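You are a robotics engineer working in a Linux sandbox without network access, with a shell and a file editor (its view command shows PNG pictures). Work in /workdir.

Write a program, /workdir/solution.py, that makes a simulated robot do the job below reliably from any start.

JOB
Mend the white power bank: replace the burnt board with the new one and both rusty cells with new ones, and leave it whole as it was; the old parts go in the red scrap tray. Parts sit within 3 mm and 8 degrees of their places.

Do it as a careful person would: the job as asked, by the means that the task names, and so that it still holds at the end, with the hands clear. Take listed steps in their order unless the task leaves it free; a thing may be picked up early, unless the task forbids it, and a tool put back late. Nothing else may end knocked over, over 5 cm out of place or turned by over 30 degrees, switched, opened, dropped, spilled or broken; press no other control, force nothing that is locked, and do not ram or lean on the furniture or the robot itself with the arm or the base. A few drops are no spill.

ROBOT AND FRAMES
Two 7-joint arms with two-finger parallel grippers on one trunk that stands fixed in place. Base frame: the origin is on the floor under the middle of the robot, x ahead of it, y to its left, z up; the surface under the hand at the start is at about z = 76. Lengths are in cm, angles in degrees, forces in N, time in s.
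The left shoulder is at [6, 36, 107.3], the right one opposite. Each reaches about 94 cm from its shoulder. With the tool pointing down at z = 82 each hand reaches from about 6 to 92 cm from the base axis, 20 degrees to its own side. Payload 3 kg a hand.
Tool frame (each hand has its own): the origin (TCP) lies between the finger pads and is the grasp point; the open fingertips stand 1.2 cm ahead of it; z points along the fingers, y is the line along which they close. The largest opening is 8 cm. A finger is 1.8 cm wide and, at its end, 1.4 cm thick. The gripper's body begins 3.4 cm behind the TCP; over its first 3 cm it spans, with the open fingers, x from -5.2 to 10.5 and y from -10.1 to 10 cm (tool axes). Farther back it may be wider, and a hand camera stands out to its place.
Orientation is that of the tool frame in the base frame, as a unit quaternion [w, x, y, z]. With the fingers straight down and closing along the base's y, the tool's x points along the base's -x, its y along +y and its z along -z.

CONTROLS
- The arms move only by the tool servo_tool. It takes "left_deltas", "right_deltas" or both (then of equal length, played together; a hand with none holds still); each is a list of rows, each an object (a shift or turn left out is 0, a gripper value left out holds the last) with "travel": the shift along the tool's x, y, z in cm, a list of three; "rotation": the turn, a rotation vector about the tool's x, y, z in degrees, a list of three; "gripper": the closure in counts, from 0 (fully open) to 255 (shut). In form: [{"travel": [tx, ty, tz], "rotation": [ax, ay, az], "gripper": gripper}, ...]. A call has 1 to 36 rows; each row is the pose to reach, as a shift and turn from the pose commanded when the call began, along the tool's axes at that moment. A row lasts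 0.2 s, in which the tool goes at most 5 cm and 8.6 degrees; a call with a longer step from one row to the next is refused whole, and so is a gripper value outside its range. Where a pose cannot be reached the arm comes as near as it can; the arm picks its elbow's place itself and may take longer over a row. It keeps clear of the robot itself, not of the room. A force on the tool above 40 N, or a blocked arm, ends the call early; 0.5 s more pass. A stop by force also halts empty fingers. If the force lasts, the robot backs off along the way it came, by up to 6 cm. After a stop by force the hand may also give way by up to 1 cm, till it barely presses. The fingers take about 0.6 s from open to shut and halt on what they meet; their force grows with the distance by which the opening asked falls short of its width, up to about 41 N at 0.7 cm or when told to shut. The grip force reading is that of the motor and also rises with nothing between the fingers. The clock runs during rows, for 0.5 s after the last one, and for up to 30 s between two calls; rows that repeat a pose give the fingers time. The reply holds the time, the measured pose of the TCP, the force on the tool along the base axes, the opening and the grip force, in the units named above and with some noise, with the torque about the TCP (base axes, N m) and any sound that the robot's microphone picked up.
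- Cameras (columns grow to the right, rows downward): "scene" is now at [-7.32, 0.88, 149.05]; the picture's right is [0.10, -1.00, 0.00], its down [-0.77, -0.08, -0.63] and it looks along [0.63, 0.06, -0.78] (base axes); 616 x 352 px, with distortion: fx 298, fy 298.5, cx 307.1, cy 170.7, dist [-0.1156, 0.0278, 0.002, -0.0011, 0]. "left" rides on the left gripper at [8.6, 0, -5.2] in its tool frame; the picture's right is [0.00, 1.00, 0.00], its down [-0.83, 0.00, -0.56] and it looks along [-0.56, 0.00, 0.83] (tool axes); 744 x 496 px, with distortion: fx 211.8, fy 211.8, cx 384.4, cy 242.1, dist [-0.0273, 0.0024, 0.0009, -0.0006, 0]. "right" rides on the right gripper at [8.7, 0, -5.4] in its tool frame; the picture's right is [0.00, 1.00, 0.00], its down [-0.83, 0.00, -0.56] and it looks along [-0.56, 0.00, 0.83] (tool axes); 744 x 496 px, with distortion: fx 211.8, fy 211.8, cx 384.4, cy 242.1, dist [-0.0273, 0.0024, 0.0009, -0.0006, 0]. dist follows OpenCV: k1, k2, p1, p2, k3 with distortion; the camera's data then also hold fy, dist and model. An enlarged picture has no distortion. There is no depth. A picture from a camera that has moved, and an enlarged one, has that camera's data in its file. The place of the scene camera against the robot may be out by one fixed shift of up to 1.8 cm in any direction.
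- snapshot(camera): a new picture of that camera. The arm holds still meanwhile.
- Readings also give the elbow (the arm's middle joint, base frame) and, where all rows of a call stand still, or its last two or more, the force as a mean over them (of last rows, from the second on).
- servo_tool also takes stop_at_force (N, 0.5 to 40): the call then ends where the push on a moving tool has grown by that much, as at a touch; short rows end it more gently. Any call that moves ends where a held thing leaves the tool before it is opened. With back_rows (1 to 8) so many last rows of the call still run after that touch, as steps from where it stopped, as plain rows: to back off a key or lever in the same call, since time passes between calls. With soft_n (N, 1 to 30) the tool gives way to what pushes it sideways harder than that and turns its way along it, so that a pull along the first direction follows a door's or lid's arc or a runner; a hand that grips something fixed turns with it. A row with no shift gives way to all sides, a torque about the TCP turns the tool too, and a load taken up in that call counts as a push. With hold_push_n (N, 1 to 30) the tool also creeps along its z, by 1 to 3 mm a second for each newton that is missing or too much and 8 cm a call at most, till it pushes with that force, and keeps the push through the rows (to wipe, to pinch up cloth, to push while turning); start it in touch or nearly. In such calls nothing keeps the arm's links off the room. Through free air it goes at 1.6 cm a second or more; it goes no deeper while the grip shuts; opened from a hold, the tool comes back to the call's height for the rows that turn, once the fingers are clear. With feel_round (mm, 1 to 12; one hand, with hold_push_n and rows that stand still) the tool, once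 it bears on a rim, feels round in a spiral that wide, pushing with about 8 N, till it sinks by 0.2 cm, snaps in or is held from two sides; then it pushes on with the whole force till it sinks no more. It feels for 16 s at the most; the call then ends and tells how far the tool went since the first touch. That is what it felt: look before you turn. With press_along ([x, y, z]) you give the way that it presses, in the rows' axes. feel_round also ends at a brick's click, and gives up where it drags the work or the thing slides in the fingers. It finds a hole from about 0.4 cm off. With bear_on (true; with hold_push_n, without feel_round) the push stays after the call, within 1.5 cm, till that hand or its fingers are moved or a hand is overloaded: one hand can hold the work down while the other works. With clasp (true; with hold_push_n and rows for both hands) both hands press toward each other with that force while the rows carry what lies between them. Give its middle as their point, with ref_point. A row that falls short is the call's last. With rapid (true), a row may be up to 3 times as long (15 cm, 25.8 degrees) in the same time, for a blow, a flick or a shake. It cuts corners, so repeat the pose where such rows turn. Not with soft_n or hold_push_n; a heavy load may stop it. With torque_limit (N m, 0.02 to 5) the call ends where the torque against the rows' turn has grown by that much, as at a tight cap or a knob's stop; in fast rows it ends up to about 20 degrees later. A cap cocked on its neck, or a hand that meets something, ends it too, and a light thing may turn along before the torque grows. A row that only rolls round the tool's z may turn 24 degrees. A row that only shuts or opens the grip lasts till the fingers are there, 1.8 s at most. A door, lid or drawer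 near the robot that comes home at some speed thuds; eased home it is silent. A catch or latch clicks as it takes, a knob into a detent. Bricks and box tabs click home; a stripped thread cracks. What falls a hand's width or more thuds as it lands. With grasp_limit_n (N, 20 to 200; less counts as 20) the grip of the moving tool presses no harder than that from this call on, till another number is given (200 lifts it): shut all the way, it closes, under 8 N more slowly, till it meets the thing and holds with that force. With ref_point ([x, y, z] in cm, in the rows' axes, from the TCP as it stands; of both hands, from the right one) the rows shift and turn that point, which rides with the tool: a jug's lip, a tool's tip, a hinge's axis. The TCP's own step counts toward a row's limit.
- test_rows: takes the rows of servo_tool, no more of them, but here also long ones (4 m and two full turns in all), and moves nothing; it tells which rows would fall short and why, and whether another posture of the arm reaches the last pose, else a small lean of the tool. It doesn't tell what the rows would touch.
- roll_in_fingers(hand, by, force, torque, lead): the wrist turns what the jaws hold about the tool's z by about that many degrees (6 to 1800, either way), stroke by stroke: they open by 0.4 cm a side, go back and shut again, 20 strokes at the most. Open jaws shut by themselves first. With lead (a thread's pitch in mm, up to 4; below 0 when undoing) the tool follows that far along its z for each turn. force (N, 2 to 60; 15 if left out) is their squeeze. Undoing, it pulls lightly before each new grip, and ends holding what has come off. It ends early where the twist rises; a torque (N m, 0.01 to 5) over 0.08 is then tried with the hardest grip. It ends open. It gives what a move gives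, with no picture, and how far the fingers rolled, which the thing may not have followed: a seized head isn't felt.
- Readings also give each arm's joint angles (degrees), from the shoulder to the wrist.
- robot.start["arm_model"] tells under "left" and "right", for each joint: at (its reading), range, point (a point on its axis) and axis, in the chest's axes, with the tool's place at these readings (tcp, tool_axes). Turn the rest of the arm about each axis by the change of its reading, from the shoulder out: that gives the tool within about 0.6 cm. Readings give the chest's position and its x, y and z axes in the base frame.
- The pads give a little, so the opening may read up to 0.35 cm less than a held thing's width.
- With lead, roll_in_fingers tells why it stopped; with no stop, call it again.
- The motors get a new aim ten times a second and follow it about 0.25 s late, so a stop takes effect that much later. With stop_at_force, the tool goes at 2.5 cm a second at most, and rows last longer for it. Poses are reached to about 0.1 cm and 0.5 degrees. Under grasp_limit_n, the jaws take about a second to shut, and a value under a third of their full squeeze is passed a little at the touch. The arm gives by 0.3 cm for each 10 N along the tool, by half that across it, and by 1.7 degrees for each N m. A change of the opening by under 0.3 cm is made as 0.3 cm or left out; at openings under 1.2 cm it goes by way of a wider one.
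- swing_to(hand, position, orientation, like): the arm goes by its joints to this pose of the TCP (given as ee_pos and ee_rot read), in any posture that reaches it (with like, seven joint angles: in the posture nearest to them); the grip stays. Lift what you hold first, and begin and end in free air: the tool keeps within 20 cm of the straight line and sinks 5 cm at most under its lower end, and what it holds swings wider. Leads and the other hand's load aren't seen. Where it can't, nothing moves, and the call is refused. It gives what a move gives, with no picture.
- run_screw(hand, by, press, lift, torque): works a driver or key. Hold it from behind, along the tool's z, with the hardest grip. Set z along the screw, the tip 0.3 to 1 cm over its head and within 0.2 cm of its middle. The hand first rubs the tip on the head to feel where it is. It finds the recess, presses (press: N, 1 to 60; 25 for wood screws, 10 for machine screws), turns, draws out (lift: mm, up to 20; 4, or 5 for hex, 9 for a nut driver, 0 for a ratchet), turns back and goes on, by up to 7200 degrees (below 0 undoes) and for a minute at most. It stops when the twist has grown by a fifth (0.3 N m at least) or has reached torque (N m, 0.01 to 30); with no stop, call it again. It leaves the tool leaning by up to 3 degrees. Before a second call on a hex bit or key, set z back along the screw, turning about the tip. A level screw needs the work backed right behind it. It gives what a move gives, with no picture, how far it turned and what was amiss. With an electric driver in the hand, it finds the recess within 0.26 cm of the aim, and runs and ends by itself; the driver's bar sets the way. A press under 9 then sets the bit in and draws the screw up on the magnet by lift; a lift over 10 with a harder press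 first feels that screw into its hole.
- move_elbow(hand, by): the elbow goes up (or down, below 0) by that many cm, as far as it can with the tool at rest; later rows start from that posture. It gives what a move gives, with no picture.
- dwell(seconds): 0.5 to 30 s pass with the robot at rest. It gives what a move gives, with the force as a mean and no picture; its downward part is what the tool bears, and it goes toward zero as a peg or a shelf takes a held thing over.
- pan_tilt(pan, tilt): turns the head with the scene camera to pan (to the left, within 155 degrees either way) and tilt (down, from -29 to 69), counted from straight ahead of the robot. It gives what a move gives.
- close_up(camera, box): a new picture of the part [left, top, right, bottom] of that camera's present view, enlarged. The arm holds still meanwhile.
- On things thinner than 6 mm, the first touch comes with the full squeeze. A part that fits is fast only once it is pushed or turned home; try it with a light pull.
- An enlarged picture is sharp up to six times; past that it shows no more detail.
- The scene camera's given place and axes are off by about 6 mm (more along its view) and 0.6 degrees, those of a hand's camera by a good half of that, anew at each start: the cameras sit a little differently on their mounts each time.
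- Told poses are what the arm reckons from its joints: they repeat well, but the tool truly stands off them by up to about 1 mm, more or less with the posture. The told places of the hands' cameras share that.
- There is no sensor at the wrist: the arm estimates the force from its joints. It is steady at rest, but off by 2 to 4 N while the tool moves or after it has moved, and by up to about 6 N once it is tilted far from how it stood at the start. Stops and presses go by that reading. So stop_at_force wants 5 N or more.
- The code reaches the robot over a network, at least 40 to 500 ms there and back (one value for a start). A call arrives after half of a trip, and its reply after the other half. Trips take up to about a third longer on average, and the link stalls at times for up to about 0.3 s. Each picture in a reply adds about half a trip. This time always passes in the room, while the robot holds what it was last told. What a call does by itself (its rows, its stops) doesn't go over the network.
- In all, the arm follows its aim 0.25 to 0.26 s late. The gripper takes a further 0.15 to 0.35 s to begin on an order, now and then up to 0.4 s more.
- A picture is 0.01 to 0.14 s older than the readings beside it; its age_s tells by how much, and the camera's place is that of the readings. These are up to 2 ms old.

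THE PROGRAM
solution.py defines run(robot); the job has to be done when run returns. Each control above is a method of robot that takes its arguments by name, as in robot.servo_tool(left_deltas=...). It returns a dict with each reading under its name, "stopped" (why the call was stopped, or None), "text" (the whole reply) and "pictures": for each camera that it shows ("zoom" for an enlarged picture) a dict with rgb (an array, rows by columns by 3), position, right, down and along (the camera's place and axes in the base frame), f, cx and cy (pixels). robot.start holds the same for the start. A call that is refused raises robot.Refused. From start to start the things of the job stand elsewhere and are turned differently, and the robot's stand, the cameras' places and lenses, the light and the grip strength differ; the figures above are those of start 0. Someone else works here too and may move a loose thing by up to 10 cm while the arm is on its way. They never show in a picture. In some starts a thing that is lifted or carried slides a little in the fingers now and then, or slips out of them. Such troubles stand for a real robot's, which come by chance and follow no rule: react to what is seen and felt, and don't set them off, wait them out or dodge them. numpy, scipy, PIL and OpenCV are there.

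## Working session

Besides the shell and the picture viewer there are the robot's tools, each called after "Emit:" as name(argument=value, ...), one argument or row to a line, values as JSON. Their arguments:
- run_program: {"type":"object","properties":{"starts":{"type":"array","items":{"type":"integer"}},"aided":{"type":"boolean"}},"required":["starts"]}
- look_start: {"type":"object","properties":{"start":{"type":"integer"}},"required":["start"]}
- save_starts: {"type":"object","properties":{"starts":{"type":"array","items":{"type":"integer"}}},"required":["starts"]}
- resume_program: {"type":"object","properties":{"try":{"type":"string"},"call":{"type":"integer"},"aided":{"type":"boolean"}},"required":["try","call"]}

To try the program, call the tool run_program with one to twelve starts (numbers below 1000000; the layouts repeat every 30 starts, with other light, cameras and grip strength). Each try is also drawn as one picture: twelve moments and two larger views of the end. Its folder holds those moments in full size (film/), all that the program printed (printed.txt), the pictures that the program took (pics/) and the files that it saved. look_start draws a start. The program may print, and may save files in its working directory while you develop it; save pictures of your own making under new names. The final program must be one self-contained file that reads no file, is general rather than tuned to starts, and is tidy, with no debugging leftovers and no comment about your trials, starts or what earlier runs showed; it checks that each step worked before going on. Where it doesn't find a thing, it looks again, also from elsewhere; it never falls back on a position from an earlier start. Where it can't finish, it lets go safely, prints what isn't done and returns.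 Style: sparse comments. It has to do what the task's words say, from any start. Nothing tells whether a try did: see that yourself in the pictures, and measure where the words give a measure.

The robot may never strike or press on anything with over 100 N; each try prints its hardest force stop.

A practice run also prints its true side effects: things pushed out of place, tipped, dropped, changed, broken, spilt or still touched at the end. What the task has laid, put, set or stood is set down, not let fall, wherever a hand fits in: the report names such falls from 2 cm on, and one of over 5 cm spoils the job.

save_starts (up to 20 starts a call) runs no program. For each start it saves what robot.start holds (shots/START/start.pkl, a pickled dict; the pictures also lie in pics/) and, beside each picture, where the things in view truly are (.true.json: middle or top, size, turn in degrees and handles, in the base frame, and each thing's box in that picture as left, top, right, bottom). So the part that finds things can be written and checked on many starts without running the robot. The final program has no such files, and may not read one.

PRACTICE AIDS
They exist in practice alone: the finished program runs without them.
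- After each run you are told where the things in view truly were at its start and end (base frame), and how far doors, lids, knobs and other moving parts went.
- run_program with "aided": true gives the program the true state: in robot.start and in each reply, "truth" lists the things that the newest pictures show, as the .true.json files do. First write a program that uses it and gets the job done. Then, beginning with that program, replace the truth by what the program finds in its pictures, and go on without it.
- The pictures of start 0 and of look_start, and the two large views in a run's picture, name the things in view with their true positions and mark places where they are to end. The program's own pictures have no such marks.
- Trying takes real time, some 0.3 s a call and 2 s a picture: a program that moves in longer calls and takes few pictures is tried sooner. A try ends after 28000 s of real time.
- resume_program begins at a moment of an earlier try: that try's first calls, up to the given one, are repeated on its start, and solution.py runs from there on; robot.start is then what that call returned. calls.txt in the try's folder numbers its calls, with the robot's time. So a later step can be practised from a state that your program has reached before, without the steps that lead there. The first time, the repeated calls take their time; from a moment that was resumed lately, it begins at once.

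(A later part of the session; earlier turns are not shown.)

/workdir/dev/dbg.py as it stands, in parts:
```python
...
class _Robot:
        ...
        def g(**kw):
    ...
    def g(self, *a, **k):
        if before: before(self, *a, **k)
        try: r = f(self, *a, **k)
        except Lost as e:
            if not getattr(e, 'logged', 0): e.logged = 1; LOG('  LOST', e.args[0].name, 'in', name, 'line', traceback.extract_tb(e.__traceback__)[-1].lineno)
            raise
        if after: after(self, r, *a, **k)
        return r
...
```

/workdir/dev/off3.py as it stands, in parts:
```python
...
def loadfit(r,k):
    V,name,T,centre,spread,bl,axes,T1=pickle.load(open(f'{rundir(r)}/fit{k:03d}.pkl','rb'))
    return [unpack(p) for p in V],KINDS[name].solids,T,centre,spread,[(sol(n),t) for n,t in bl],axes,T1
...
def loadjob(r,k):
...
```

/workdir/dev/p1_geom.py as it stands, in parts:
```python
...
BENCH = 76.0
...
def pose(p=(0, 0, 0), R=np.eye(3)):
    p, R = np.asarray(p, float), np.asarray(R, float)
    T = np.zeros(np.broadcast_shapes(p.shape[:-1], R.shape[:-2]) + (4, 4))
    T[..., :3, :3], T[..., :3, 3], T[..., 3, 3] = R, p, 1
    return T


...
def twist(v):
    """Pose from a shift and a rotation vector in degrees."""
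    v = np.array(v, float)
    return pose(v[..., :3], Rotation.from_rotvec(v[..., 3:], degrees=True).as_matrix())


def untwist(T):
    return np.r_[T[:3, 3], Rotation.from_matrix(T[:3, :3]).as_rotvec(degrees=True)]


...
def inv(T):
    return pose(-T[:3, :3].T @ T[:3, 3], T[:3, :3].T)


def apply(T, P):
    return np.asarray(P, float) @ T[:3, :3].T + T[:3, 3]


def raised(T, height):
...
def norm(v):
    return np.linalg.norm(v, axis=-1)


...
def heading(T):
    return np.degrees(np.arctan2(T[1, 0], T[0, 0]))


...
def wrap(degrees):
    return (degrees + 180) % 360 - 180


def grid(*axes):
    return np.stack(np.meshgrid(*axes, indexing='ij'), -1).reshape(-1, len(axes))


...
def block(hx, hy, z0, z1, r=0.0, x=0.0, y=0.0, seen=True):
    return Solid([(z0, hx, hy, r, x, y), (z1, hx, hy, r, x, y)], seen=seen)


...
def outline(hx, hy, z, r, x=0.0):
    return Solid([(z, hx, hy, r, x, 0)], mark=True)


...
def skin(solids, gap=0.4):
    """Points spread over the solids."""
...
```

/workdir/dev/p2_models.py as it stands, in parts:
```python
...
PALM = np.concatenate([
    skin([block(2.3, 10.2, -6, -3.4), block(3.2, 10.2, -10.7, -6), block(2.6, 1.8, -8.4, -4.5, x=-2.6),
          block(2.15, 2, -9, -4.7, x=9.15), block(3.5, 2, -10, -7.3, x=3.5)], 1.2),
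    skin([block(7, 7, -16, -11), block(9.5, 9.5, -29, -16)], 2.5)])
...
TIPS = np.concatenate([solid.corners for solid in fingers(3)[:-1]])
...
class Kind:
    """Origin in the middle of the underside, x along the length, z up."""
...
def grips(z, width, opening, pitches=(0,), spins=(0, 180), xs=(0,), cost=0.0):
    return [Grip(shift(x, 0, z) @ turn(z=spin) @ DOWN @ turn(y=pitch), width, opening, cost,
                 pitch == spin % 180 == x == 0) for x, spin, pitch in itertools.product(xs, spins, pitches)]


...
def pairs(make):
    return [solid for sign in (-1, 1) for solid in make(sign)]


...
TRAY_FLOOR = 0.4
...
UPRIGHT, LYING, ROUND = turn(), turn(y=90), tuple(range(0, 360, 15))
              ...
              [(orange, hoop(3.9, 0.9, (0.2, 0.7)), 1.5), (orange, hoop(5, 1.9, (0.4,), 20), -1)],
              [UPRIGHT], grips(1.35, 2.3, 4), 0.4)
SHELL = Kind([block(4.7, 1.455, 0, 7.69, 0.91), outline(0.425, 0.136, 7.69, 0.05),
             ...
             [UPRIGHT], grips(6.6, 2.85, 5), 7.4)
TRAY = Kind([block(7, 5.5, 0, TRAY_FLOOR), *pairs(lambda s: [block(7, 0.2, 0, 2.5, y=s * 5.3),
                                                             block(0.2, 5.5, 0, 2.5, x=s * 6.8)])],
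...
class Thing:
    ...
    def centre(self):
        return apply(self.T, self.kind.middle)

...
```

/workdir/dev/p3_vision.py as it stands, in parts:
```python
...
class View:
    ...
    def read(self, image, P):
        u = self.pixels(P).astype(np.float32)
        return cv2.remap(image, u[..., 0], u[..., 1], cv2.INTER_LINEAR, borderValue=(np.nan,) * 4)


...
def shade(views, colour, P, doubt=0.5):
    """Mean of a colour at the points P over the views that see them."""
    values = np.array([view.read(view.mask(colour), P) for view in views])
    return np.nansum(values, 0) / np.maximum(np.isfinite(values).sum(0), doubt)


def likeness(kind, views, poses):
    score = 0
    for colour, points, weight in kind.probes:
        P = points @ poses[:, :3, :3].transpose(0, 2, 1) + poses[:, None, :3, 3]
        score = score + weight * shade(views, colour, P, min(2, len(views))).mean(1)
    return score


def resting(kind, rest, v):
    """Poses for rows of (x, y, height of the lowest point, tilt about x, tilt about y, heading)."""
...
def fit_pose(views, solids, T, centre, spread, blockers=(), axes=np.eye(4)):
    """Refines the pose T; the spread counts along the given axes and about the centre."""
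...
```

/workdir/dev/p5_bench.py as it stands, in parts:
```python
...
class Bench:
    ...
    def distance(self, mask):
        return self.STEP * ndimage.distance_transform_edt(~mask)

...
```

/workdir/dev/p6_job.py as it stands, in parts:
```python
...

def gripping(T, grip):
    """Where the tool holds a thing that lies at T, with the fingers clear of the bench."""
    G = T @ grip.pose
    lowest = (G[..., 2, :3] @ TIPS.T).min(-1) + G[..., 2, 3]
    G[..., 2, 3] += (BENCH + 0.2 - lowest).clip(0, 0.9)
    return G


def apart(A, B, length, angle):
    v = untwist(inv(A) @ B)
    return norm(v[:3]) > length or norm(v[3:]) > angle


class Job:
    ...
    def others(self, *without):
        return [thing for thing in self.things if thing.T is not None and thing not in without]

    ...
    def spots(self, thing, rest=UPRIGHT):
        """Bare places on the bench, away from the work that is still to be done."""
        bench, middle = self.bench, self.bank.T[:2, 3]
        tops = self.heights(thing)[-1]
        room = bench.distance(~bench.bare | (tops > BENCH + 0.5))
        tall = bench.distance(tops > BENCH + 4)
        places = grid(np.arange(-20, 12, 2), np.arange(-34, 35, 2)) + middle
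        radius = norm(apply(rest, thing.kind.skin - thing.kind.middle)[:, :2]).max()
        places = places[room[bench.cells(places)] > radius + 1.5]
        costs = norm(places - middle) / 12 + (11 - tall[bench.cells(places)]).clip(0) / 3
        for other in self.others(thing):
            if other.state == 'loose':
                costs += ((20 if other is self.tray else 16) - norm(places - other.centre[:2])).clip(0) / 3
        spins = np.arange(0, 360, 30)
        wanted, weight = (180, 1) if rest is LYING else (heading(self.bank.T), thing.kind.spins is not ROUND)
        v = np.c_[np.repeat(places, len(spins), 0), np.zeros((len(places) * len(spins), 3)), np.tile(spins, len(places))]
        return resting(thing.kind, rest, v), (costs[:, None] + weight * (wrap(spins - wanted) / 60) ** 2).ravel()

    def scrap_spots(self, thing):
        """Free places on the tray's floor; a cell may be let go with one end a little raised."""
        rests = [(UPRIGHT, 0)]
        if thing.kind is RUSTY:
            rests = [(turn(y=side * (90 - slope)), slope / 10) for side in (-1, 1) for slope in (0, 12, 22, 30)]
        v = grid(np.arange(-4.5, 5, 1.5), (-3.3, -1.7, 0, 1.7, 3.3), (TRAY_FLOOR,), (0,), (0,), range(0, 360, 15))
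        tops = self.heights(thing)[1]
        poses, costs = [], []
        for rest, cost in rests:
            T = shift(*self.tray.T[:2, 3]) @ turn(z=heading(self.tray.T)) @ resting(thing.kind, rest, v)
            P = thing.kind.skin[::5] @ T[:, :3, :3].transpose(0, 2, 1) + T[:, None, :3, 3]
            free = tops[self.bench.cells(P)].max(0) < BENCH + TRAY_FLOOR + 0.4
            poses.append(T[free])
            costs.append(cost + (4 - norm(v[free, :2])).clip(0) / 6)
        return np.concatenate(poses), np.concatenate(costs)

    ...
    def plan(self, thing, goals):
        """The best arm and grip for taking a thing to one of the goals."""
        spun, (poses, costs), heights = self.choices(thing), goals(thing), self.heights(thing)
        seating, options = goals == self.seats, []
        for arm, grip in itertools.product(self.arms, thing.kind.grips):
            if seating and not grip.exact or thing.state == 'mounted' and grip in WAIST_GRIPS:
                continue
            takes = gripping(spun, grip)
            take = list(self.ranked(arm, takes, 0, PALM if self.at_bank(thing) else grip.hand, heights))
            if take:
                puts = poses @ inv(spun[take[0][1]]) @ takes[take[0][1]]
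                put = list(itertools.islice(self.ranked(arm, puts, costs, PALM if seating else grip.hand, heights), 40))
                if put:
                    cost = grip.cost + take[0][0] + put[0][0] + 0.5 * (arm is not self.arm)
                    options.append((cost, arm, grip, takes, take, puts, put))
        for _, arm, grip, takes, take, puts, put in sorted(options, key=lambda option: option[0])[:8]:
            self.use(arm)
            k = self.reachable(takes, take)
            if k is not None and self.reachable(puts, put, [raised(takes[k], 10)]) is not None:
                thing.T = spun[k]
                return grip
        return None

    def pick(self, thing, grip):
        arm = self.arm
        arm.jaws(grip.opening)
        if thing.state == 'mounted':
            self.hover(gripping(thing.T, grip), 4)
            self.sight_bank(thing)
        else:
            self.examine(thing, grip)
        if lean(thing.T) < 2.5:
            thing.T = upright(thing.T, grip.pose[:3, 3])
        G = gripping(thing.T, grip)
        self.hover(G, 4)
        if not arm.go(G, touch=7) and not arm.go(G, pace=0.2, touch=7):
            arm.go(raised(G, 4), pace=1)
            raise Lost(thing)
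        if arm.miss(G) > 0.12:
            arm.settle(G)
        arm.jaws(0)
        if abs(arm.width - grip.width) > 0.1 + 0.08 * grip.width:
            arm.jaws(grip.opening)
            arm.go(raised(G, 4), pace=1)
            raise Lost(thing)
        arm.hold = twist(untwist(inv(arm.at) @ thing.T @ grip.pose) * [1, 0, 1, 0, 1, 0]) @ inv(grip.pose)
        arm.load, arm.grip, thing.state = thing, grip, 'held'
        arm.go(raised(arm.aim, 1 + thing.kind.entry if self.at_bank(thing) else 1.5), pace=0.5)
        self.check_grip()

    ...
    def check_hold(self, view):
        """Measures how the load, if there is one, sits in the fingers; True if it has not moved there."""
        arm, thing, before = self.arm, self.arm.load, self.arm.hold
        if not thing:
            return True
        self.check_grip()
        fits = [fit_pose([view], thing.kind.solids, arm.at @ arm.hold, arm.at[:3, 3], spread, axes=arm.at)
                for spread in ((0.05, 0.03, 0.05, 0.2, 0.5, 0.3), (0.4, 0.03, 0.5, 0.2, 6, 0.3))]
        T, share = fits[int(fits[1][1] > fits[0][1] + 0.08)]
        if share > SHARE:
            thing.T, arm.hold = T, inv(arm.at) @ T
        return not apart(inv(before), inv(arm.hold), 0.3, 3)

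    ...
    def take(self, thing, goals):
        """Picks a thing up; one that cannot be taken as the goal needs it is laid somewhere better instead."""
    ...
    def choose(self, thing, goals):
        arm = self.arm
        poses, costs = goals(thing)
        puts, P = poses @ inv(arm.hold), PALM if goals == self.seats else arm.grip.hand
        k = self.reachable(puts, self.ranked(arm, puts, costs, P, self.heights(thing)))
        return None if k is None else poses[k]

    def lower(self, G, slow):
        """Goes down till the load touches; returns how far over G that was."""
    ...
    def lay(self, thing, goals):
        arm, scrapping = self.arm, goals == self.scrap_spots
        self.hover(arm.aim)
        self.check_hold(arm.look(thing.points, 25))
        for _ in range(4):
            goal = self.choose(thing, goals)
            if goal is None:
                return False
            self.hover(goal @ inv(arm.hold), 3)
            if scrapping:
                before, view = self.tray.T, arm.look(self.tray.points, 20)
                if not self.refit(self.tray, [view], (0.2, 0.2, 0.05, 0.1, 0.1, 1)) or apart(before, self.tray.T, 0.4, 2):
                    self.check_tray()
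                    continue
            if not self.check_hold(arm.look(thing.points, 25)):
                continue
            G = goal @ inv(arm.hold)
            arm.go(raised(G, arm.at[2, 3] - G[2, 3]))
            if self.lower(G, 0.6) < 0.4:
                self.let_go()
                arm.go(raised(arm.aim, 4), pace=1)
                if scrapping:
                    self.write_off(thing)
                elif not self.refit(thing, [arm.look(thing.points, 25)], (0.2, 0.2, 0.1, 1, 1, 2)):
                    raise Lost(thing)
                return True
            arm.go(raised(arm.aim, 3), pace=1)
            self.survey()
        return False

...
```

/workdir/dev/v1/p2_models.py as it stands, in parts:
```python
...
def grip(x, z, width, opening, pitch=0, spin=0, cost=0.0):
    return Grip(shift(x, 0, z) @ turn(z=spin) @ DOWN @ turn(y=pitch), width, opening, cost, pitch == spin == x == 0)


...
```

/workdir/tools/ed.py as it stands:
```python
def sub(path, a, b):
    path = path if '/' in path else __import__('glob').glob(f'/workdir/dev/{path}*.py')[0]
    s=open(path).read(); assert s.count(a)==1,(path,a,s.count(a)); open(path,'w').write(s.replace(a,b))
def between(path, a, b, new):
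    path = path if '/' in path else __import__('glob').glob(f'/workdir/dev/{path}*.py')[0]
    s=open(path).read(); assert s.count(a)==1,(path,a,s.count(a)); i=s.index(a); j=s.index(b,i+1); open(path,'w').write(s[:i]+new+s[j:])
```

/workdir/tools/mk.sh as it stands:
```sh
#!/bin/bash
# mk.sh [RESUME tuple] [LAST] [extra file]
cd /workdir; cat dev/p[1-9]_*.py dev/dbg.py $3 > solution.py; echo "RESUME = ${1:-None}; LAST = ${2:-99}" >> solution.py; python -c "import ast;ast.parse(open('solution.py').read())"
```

View /workdir/pics/m.png

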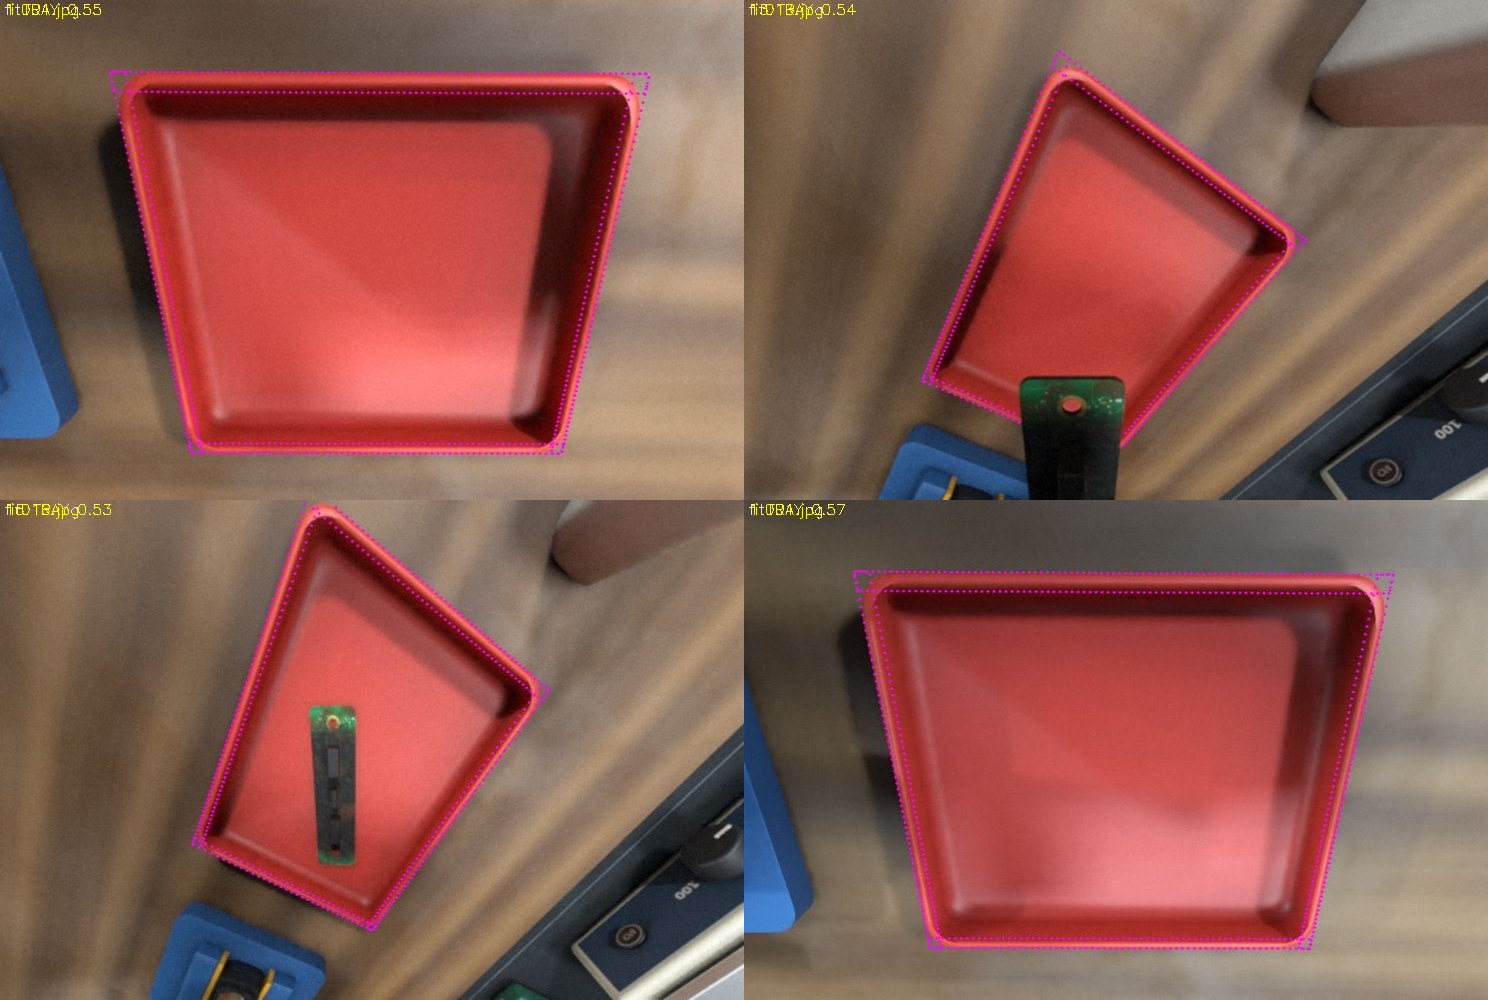

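View /workdir/pics/m2.png

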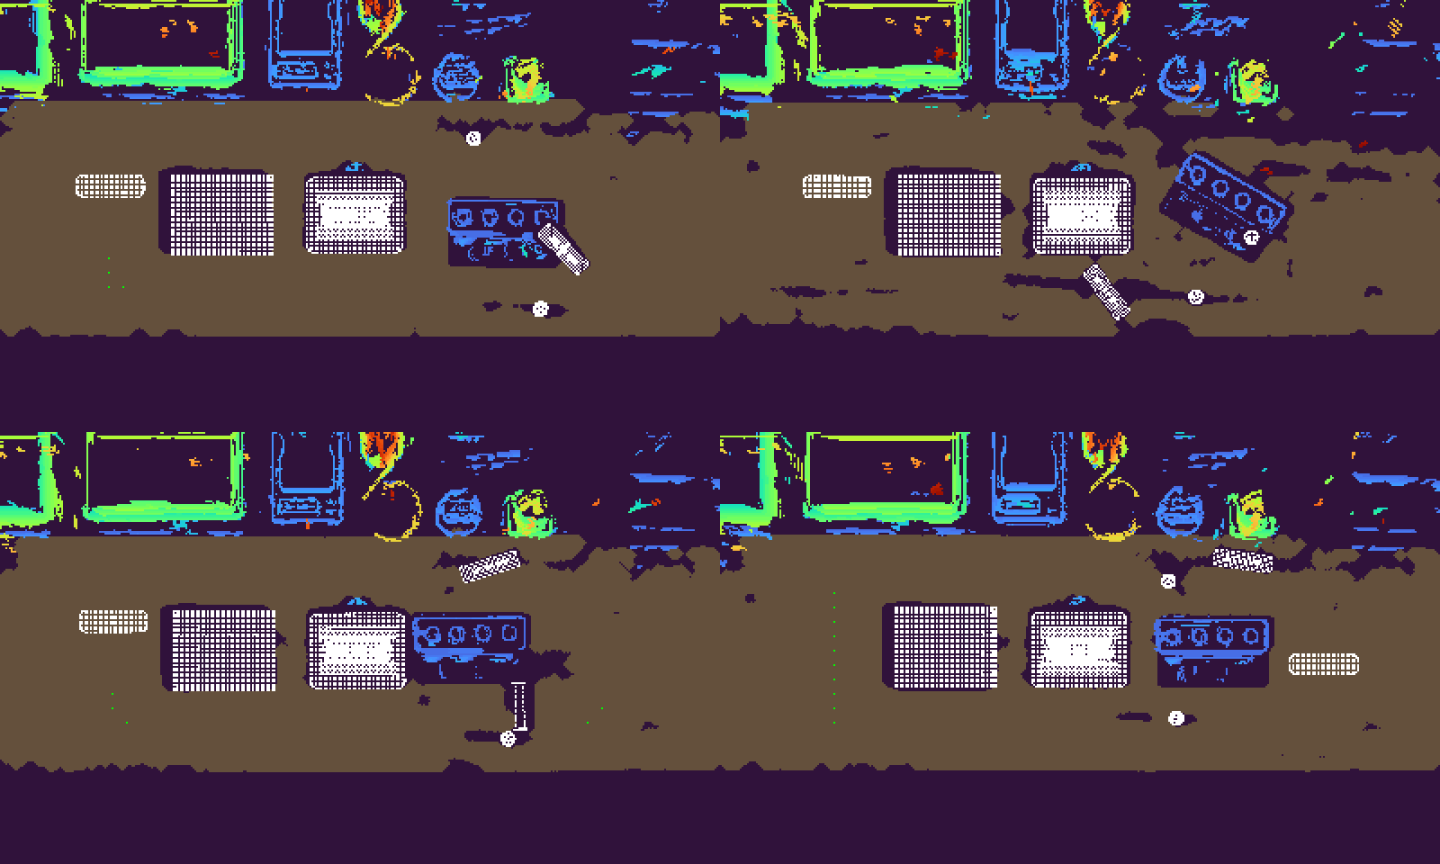

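```bash
cd /workdir && python - <<'E'
exec(open('/workdir/tools/ed.py').read())
between('p2','TRAY = Kind(','            [(red,','''TRAY = Kind([block(7, 5.5, 0, TRAY_FLOOR, seen=False), outline(6.96, 5.46, 2.5, 1),
             *pairs(lambda s: [block(7, 0.2, 0, 2.5, y=s * 5.3, seen=False), block(0.2, 5.5, 0, 2.5, x=s * 6.8, seen=False)])],
''')
sub('p2','grips(1.35, 2.3, 4)','grips(1.42, 2.3, 4)')
sub('p1','''def apply(T, P):
    return np.asarray(P, float) @ T[:3, :3].T + T[:3, 3]
''','''def apply(T, P):
    """The points P moved by one pose, or by each of many."""
    return np.asarray(P, float) @ T[..., :3, :3].swapaxes(-1, -2) + (T[:, None, :3, 3] if T.ndim == 3 else T[:3, 3])
''')
sub('p3','''        P = points @ poses[:, :3, :3].transpose(0, 2, 1) + poses[:, None, :3, 3]
        score = score + weight * shade(views, colour, P, min(2, len(views))).mean(1)''','''        score = score + weight * shade(views, colour, apply(poses, points), min(2, len(views))).mean(1)''')
between('p6','def gripping(','def apart(','''def off_bench(G, most):
    """Tool poses raised a little where the fingers would touch the bench."""
    return pose((BENCH + 0.2 - apply(G, TIPS)[..., 2].min(-1, keepdims=True)).clip(0, most) * (0, 0, 1)) @ G


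def gripping(T, grip):
    return off_bench(T @ grip.pose, 0.9)


''')
between('p6','        room = bench.distance(','    def scrap_spots','''        room = bench.distance(~ndimage.binary_closing(bench.bare, iterations=5) | (tops > BENCH + 0.5))
        tall = bench.distance(tops > BENCH + 4)
        v = grid(middle[0] + np.arange(-20, 12, 2), middle[1] + np.arange(-36, 37, 2), (0,), (0,), (0,), range(0, 360, 30))
        poses = resting(thing.kind, rest, v)
        cells = bench.cells(apply(poses, thing.kind.skin[::7]))
        room, tall = room[cells].min(0), tall[cells].min(0)
        costs = norm(v[:, :2] - middle) / 20 + (4 - room).clip(0) / 2 + (9 - tall).clip(0) / 3
        for other in self.others(thing):
            if other.state == 'loose':
                costs += ((20 if other is self.tray else 16) - norm(v[:, :2] - other.centre[:2])).clip(0) / 3
        if rest is LYING or thing.kind.spins is not ROUND:
            costs += (wrap(v[:, 5] - (180 if rest is LYING else heading(self.bank.T))) / 60) ** 2
        return poses[room > 1.2], costs[room > 1.2]

''')
sub('p6','''            P = thing.kind.skin[::5] @ T[:, :3, :3].transpose(0, 2, 1) + T[:, None, :3, 3]
            free = tops[self.bench.cells(P)].max(0)''','''            free = tops[self.bench.cells(apply(T, thing.kind.skin[::5]))].max(0)''')
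sub('p6','puts = poses @ inv(spun[take[0][1]]) @ takes[take[0][1]]','puts = off_bench(poses @ inv(spun[take[0][1]]) @ takes[take[0][1]], 0.3)')
sub('p6','puts, P = poses @ inv(arm.hold), PALM','puts, P = off_bench(poses @ inv(arm.hold), 0.5), PALM')
sub('p6','''def apart(A''','''def squared(hold, grip):
    """The flat pads centre and straighten what they hold."""
    return twist(untwist(hold @ grip.pose) * [1, 0, 1, 0, 1, 0]) @ inv(grip.pose)


def apart(A''')
sub('p6','arm.hold = twist(untwist(inv(arm.at) @ thing.T @ grip.pose) * [1, 0, 1, 0, 1, 0]) @ inv(grip.pose)','arm.hold = squared(inv(arm.at) @ thing.T, grip)')
sub('p6','''        fits = [fit_pose([view], thing.kind.solids, arm.at @ arm.hold, arm.at[:3, 3], spread, axes=arm.at)''','''        fits = [fit_pose([view], thing.kind.solids, arm.at @ squared(before, arm.grip), arm.at[:3, 3], spread, axes=arm.at)''')
sub('p6','if self.lower(G, 0.6) < 0.4:','if self.lower(G, 0.6) < 0.5:')
E
cat > dev/t4.py <<'E'
exec(open('/workdir/dev/off3.py').read())
for r in ('1','2','18','10'):
    for k,n in ((1,'shell'),(4,'spacer')):
        j=loadjob(r,k); th=getattr(j,n); t=time.time(); P,c=j.spots(th); g=j.plan(th,j.spots)
        j.arm.hold=inv(g.pose); j.arm.grip=g; G=j.choose(th,j.spots)
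        print(r,n,len(P),j.arm.side,(G[:2,3]-j.bank.T[:2,3]).round(),heading(G).round(),round(time.time()-t,1))
for k in (1,13,16):
    V,s,T,c,sp,bl,ax,T1=loadfit('1',k); T2,sh=fit_pose(V,s,T,c,sp,bl,ax); print(T2[:3,3],sh)
E
python dev/t4.py; grep -h "TRAY\|share 0.[0-6]" runs/020_*/log.txt | cut -c1-150 | head -30
```

```text
1 shell 706 left [-12. -10.] 90.0 0.8
1 spacer 566 left [-12. -10.] 90.0 0.2
2 shell 650 left [-8. 36.] 90.0 0.8
2 spacer 518 left [-10.  36.] 90.0 0.2
18 shell 952 left [-14.  -4.] 90.0 0.7
18 spacer 798 left [-14.  -4.] 90.0 0.3
10 shell 964 left [-14.   4.] -90.0 0.8
10 spacer 746 right [-14.   2.] -90.0 0.2
[49.972 24.51  75.994] 0.9298892988929889
[49.972 24.563 75.954] 1.0
[49.966 24.525 75.967] 1.0
[38 42s]     find TRAY 1.25 (array([49.83, 24.29, 77.25]), 'h90 l0')
[40 58s]     fit001 TRAY v1 sp0.40 share 0.55 d [ 0.22 -0.16 -0.12  0.04 -0.01  0.12] at [50.   24.51 75.88] h90.0 l0.0
[74 109s]     fit013 TRAY v1 sp0.20 share 0.54 d [ 0.01 -0.   -0.   -0.    0.    0.  ] at [50.   24.52 75.87] h90.0 l0.0
[82 124s]     fit016 TRAY v1 sp0.40 share 0.53 d [-0.02  0.02 -0.    0.01  0.01 -0.03] at [49.98 24.5  75.87] h90.0 l0.0
[38 43s]     find TRAY 1.26 (array([49.82, 19.38, 77.25]), 'h89 l0')
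[40 58s]     fit001 TRAY v1 sp0.40 share 0.56 d [-0.18 -0.17  0.11  0.   -0.01  0.6 ] at [49.98 19.2  76.11] h90.0 l0.0
[78 118s]     fit013 TRAY v1 sp0.20 share 0.70 d [ 0.28 -0.04 -0.08  0.03  0.03  0.03] at [50.02 19.48 76.03] h90.0 l0.0
[86 134s]     fit016 TRAY v1 sp0.40 share 0.62 d [ 0.06 -0.24  0.03 -0.02 -0.   -0.02] at [50.27 19.55 76.06] h90.0 l0.0
[38 49s]     find TRAY 1.26 (array([49.76, 29.27, 77.25]), 'h-90 l0')
[40 66s]     fit001 TRAY v1 sp0.40 share 0.54 d [-0.19  0.25  0.05  0.05  0.01 -0.23] at [50.01 29.46 76.05] h-89.9 l0.0
[74 125s]     fit013 TRAY v1 sp0.20 share 0.61 d [ 0.16  0.04 -0.05  0.04  0.03  0.07] at [50.05 29.3  76.01] h-89.8 l0.1
[82 142s]     fit016 TRAY v1 sp0.40 share 0.58 d [-0.19 -0.02  0.05  0.01  0.01 -0.08] at [50.03 29.49 76.05] h-89.9 l0.1
[38 47s]     find TRAY 1.25 (array([54.81, 14.3 , 77.25]), 'h90 l0')
[40 62s]     fit001 TRAY v1 sp0.40 share 0.57 d [ 0.2  -0.12 -0.08  0.05 -0.01  0.15] at [54.93 14.49 75.92] h90.0 l0.1
[73 125s]     fit012 BOARD v1 sp0.40 share 0.69 d [ 0.01 -0.    0.03 -0.02  0.29 -0.14] at [55.   -4.02 87.39] h90.5 l0.4
[76 128s]     fit013 TRAY v1 sp0.20 share 0.57 d [-0.03 -0.01 -0.01  0.01 -0.   -0.03] at [54.94 14.47 75.91] h90.0 l0.1
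[84 144s]     fit016 TRAY v1 sp0.40 share 0.56 d [ 0.02 -0.22 -0.13  0.01 -0.01  0.01] at [55.16 14.48 75.79] h90.0 l0.1
```

```bash
cd /workdir && tools/mk.sh
```

```text
(no output)
```

Emit:
run_program(
  starts=[31,32,48,40],
  aided=true,
)

```text
start 31: the program ran to its end; ended at 547 s after 366 calls; force stops 0; side effects: none; picture: runs/021_start31/film.png
truly, at the start (base frame, cm): green cell middle [37.0, -19.6, 79.2], turned -151.0 degrees; green cell middle [60.7, -10.4, 79.2], turned 21.0 degrees; new board middle [45.2, -22.9, 77.5], turned -137.0 degrees; white outer shell middle [50.0, 6.0, 83.5], turned -90.0 degrees; burnt board middle [50.0, 6.0, 86.4], turned -90.0 degrees; scrap top [50.0, 24.5, 76.4], turned -90.0 degrees; alcohol dish middle [69.0, -18.0, 84.4], slid to -0.0 (shut 0.0, open 0.7); alcohol dispenser middle [69.0, -18.0, 79.7], turned 90.0 degrees; red scrap tray middle [50.0, 24.5, 77.2], turned -90.0 degrees; screen cleaner spray trigger middle [83.6, 2.5, 94.0], turned to -0.0 degrees (shut 0.0, open 20.0); glue tin lid middle [69.0, -8.0, 77.7], turned 90.0 degrees; tin of ultraviolet glue middle [69.0, -8.0, 77.0], turned 90.0 degrees; warming plate key middle [68.6, 25.2, 79.3], slid to -0.0 (shut 0.0, open 0.2); glue brush middle [77.0, -12.1, 76.6], turned 96.0 degrees; warming plate dial middle [68.0, 30.8, 79.1], turned to -90.0 degrees (shut -90.0, open 90.0); screen cleaner spray middle [80.5, 2.5, 87.2], turned -180.0 degrees
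truly, at the end (base frame, cm): green cell middle [37.0, -19.6, 79.2], turned -151.0 degrees; green cell middle [49.9, 7.1, 82.0], turned -90.0 degrees; green cell middle [60.7, -10.4, 79.2], turned 21.0 degrees; green cell middle [49.9, 2.9, 82.0], turned -90.0 degrees; orange cell spacer middle [55.8, 42.1, 76.7], turned -90.0 degrees; new board middle [45.2, -22.9, 77.5], turned -137.0 degrees; white outer shell middle [36.0, 6.0, 79.8], turned -90.0 degrees; burnt board middle [50.0, 23.0, 77.0], turned -45.0 degrees; rusty cell middle [49.3, 27.8, 77.3], turned 59.0 degrees; rusty cell middle [57.9, -29.9, 79.2], turned 28.0 degrees; scrap top [50.0, 24.5, 76.4], turned -90.0 degrees; red scrap tray middle [50.0, 24.5, 77.2], turned -90.0 degrees; ultraviolet lamp box key middle [68.7, 53.0, 77.9], slid to -0.0 (shut 0.0, open 0.2); warming plate dial middle [68.0, 30.8, 79.1], turned to -90.0 degrees (shut -90.0, open 90.0); ultraviolet box lid middle [75.1, 60.0, 82.1], turned to -0.0 degrees (shut 0.0, open 100.0); blue back cover middle [71.5, -40.1, 76.1], turned -2.0 degrees
truly, parts that move: alcohol dish slides from 0 (shut) to 7 (open) mm: -0 at the start, -0 to -0 on the way, -0 at the end; screen cleaner spray trigger turns from 0 (shut) to 20 (open) degrees: -0 at the start, -0 to -0 on the way, -0 at the end; warming plate key slides from 0 (shut) to 2 (open) mm: -0 at the start, -0 to -0 on the way, -0 at the end; warming plate dial turns from -90 (shut) to 90 (open) degrees: -90 at the start, -90 to -90 on the way, -90 at the end; ultraviolet lamp box key slides from 0 (shut) to 2 (open) mm: -0 at the start, -0 to -0 on the way, -0 at the end; ultraviolet box lid turns from 0 (shut) to 100 (open) degrees: -0 at the start, -0 to -0 on the way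, -0 at the end; cell charger key slides from 0 (shut) to 2 (open) mm: -0 at the start, -0 to -0 on the way, -0 at the end
Stopped: scrapping the rusty cell went wrong again and again. Not done: scrapping the second rusty cell, fitting the first new cell, fitting the second new cell, putting the spacer back, fitting the new board, putting the shell back, pressing the shell home.

start 32: the program ran to its end; ended at 485 s after 319 calls; force stops 0; side effects: none; picture: runs/021_start32/film.png
truly, at the start (base frame, cm): green cell middle [43.6, -19.8, 79.2], turned 134.0 degrees; green cell middle [52.0, -27.7, 79.6], turned 114.0 degrees; new board middle [44.4, -7.4, 76.6], turned 35.0 degrees; white outer shell middle [55.0, -4.0, 83.5], turned -90.0 degrees; burnt board middle [55.0, -4.0, 86.4], turned -90.0 degrees; scrap top [55.0, 14.5, 76.4], turned -90.0 degrees; new parts stand middle [55.9, -23.6, 76.7], turned -120.0 degrees; red scrap tray middle [55.0, 14.5, 77.2], turned -90.0 degrees; alcohol dish middle [74.0, -28.0, 84.4], slid to -0.0 (shut 0.0, open 0.7); blue bench vice middle [55.9, -4.0, 78.0], turned -90.0 degrees; warming plate dial middle [73.0, 20.8, 79.1], turned to -90.0 degrees (shut -90.0, open 90.0); warming plate key middle [73.6, 15.2, 79.3], slid to -0.0 (shut 0.0, open 0.2); alcohol dispenser middle [74.0, -28.0, 79.7], turned 90.0 degrees; glue tin lid middle [74.0, -18.0, 77.7], turned 90.0 degrees; tin of ultraviolet glue middle [74.0, -18.0, 77.0], turned 90.0 degrees; tool pot middle [74.5, -8.8, 80.9], turned 90.0 degrees
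truly, at the end (base frame, cm): green cell middle [55.0, -0.8, 82.0], turned 122.0 degrees; green cell middle [55.0, -5.1, 82.0], turned 122.0 degrees; orange cell spacer middle [55.0, -4.0, 85.6], turned -90.0 degrees; new board middle [55.0, -4.0, 86.4], turned -90.0 degrees; white outer shell middle [55.0, -4.0, 83.5], turned -90.0 degrees; burnt board middle [56.2, 15.5, 77.0], turned -121.0 degrees; rusty cell middle [52.9, 15.3, 77.3], turned 152.0 degrees; rusty cell middle [54.1, 10.1, 77.3], turned 86.0 degrees; scrap top [54.5, 14.3, 76.4], turned -90.0 degrees; new parts stand middle [55.9, -23.6, 76.7], turned -120.0 degrees; ultraviolet lamp box key middle [73.7, 43.0, 77.9], slid to -0.0 (shut 0.0, open 0.2); alcohol dish middle [74.0, -28.0, 84.4], slid to -0.0 (shut 0.0, open 0.7)
truly, parts that move: alcohol dish slides from 0 (shut) to 7 (open) mm: -0 at the start, -0 to -0 on the way, -0 at the end; warming plate dial turns from -90 (shut) to 90 (open) degrees: -90 at the start, -90 to -90 on the way, -90 at the end; warming plate key slides from 0 (shut) to 2 (open) mm: -0 at the start, -0 to -0 on the way, -0 at the end; ultraviolet lamp box key slides from 0 (shut) to 2 (open) mm: -0 at the start, -0 to -0 on the way, -0 at the end; screen cleaner spray trigger turns from 0 (shut) to 20 (open) degrees: -0 at the start, -0 to -0 on the way, -0 at the end; cell charger key slides from 0 (shut) to 2 (open) mm: -0 at the start, -0 to -0 on the way, -0 at the end; ultraviolet box lid turns from 0 (shut) to 100 (open) degrees: -0 at the start, -0 to -0 on the way, -0 at the end
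The power bank is mended and the old parts are in the scrap tray.

start 48: the program ran to its end; ended at 511 s after 366 calls; force stops 0; side effects: none; picture: runs/021_start48/film.png
truly, at the start (base frame, cm): green cell middle [37.7, -9.7, 79.2], turned 145.0 degrees; green cell middle [42.2, -11.7, 76.9], turned 92.0 degrees; new board middle [61.8, -7.6, 76.6], turned 107.0 degrees; white outer shell middle [50.0, 11.0, 83.5], turned -90.0 degrees; burnt board middle [50.0, 11.0, 86.4], turned -90.0 degrees; scrap top [50.0, 29.5, 76.4], turned -90.0 degrees; red scrap tray middle [50.0, 29.5, 77.2], turned -90.0 degrees; warming plate key middle [68.6, 30.2, 79.3], slid to -0.0 (shut 0.0, open 0.2); new parts stand middle [50.0, -4.7, 76.7], turned -90.0 degrees; warming plate dial middle [68.0, 35.8, 79.1], turned to -90.0 degrees (shut -90.0, open 90.0); blue bench vice middle [50.9, 11.0, 78.0], turned -90.0 degrees; alcohol dish middle [69.0, -13.0, 84.4], slid to -0.0 (shut 0.0, open 0.7); cell charger key middle [70.2, 14.7, 78.6], slid to -0.0 (shut 0.0, open 0.2); warming plate middle [75.3, 38.0, 79.7], turned -90.0 degrees; tool pot middle [69.5, 6.2, 80.9], turned 90.0 degrees; cell charger middle [75.3, 18.0, 77.4], turned -90.0 degrees
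truly, at the end (base frame, cm): green cell middle [37.7, -9.7, 79.2], turned 145.0 degrees; green cell middle [50.0, 12.1, 82.0], turned -90.0 degrees; green cell middle [42.2, -11.7, 76.9], turned 92.0 degrees; green cell middle [50.0, 7.9, 82.0], turned -90.0 degrees; orange cell spacer middle [55.9, 47.0, 76.7], turned -90.0 degrees; new board middle [61.8, -7.6, 76.6], turned 107.0 degrees; white outer shell middle [36.0, 7.1, 79.8], turned -90.0 degrees; burnt board middle [50.2, 28.4, 77.0], turned -89.0 degrees; rusty cell middle [49.6, 34.9, 77.3], turned -93.0 degrees; rusty cell middle [54.0, -23.1, 79.2], turned -80.0 degrees; scrap top [50.1, 30.0, 76.4], turned -89.0 degrees; red scrap tray middle [50.1, 30.0, 77.2], turned -89.0 degrees; warming plate dial middle [68.0, 35.8, 79.1], turned to -90.0 degrees (shut -90.0, open 90.0); ultraviolet lamp box key middle [68.7, 58.0, 77.9], slid to -0.0 (shut 0.0, open 0.2); warming plate key middle [68.6, 30.2, 79.3], slid to -0.0 (shut 0.0, open 0.2); flex cable end middle [68.5, -66.0, 77.9], turned to -0.0 degrees (shut -100.0, open 100.0)
truly, parts that move: warming plate key slides from 0 (shut) to 2 (open) mm: -0 at the start, -0 to -0 on the way, -0 at the end; warming plate dial turns from -90 (shut) to 90 (open) degrees: -90 at the start, -90 to -90 on the way, -90 at the end; alcohol dish slides from 0 (shut) to 7 (open) mm: -0 at the start, -0 to -0 on the way, -0 at the end; cell charger key slides from 0 (shut) to 2 (open) mm: -0 at the start, -0 to -0 on the way, -0 at the end; ultraviolet lamp box key slides from 0 (shut) to 2 (open) mm: -0 at the start, -0 to -0 on the way, -0 at the end; screen cleaner spray trigger turns from 0 (shut) to 20 (open) degrees: -0 at the start, -0 to -0 on the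 way, -0 at the end; flex cable end turns from -100 (shut) to 100 (open) degrees: -0 at the start, -0 to -0 on the way, -0 at the end; ultraviolet box lid turns from 0 (shut) to 100 (open) degrees: -0 at the start, -0 to -0 on the way, -0 at the end
Stopped: scrapping the rusty cell went wrong again and again. Not done: scrapping the second rusty cell, fitting the first new cell, fitting the second new cell, putting the spacer back, fitting the new board, putting the shell back, pressing the shell home.

start 40: the program ran to its end; ended at 576 s after 395 calls; force stops 0; side effects: none; picture: runs/021_start40/film.png
truly, at the start (base frame, cm): green cell middle [59.7, -11.6, 79.2], turned 15.0 degrees; green cell middle [40.4, -12.6, 79.2], turned -56.0 degrees; new board middle [62.5, -21.8, 76.6], turned -98.0 degrees; white outer shell middle [50.0, 1.0, 83.5], turned -90.0 degrees; burnt board middle [50.0, 1.0, 86.4], turned -90.0 degrees; scrap top [50.0, 19.5, 76.4], turned -90.0 degrees; alcohol dish middle [69.0, -23.0, 84.4], slid to -0.0 (shut 0.0, open 0.7); red scrap tray middle [50.0, 19.5, 77.2], turned -90.0 degrees; warming plate dial middle [68.0, 25.8, 79.1], turned to -90.0 degrees (shut -90.0, open 90.0); warming plate key middle [68.6, 20.2, 79.3], slid to -0.0 (shut 0.0, open 0.2); alcohol dispenser middle [69.0, -23.0, 79.7], turned 90.0 degrees; blue bench vice middle [50.9, 1.0, 78.0], turned -90.0 degrees; warming plate middle [75.3, 28.0, 79.7], turned -90.0 degrees; screen cleaner spray trigger middle [83.6, -2.5, 94.0], turned to -0.0 degrees (shut 0.0, open 20.0); cell charger key middle [70.2, 4.7, 78.6], slid to -0.0 (shut 0.0, open 0.2); glue tin lid middle [69.0, -13.0, 77.7], turned 90.0 degrees
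truly, at the end (base frame, cm): green cell middle [59.7, -11.6, 79.2], turned 15.0 degrees; green cell middle [50.0, 2.1, 82.0], turned -90.0 degrees; green cell middle [40.4, -12.6, 79.2], turned -56.0 degrees; green cell middle [50.0, -2.1, 82.0], turned -90.0 degrees; orange cell spacer middle [48.0, -35.0, 76.7], turned -90.0 degrees; new board middle [62.5, -21.8, 76.6], turned -98.0 degrees; white outer shell middle [36.1, 5.0, 79.8], turned -90.0 degrees; burnt board middle [50.0, 20.9, 77.0], turned -45.0 degrees; rusty cell middle [52.0, 37.1, 79.2], turned -178.0 degrees; rusty cell middle [50.4, 16.2, 77.3], turned 60.0 degrees; scrap top [50.0, 19.5, 76.4], turned -90.0 degrees; ultraviolet lamp box key middle [68.7, 48.0, 77.9], slid to -0.0 (shut 0.0, open 0.2); ultraviolet box lid middle [75.1, 55.0, 82.1], turned to -0.0 degrees (shut 0.0, open 100.0); red scrap tray middle [50.0, 19.5, 77.2], turned -90.0 degrees; blue back cover middle [71.5, -45.1, 76.1], turned -2.0 degrees; alcohol dish middle [69.0, -23.0, 84.4], slid to -0.0 (shut 0.0, open 0.7)
truly, parts that move: alcohol dish slides from 0 (shut) to 7 (open) mm: -0 at the start, -0 to -0 on the way, -0 at the end; warming plate dial turns from -90 (shut) to 90 (open) degrees: -90 at the start, -90 to -90 on the way, -90 at the end; warming plate key slides from 0 (shut) to 2 (open) mm: -0 at the start, -0 to -0 on the way, -0 at the end; screen cleaner spray trigger turns from 0 (shut) to 20 (open) degrees: -0 at the start, -0 to -0 on the way, -0 at the end; cell charger key slides from 0 (shut) to 2 (open) mm: -0 at the start, -0 to -0 on the way, -0 at the end; ultraviolet lamp box key slides from 0 (shut) to 2 (open) mm: -0 at the start, -0 to -0 on the way, -0 at the end; ultraviolet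 box lid turns from 0 (shut) to 100 (open) degrees: -0 at the start, -0 to -0 on the way, -0 at the end
Stopped: scrapping the rusty cell went wrong again and again. Not done: scrapping the second rusty cell, fitting the first new cell, fitting the second new cell, putting the spacer back, fitting the new board, putting the shell back, pressing the shell home.
```

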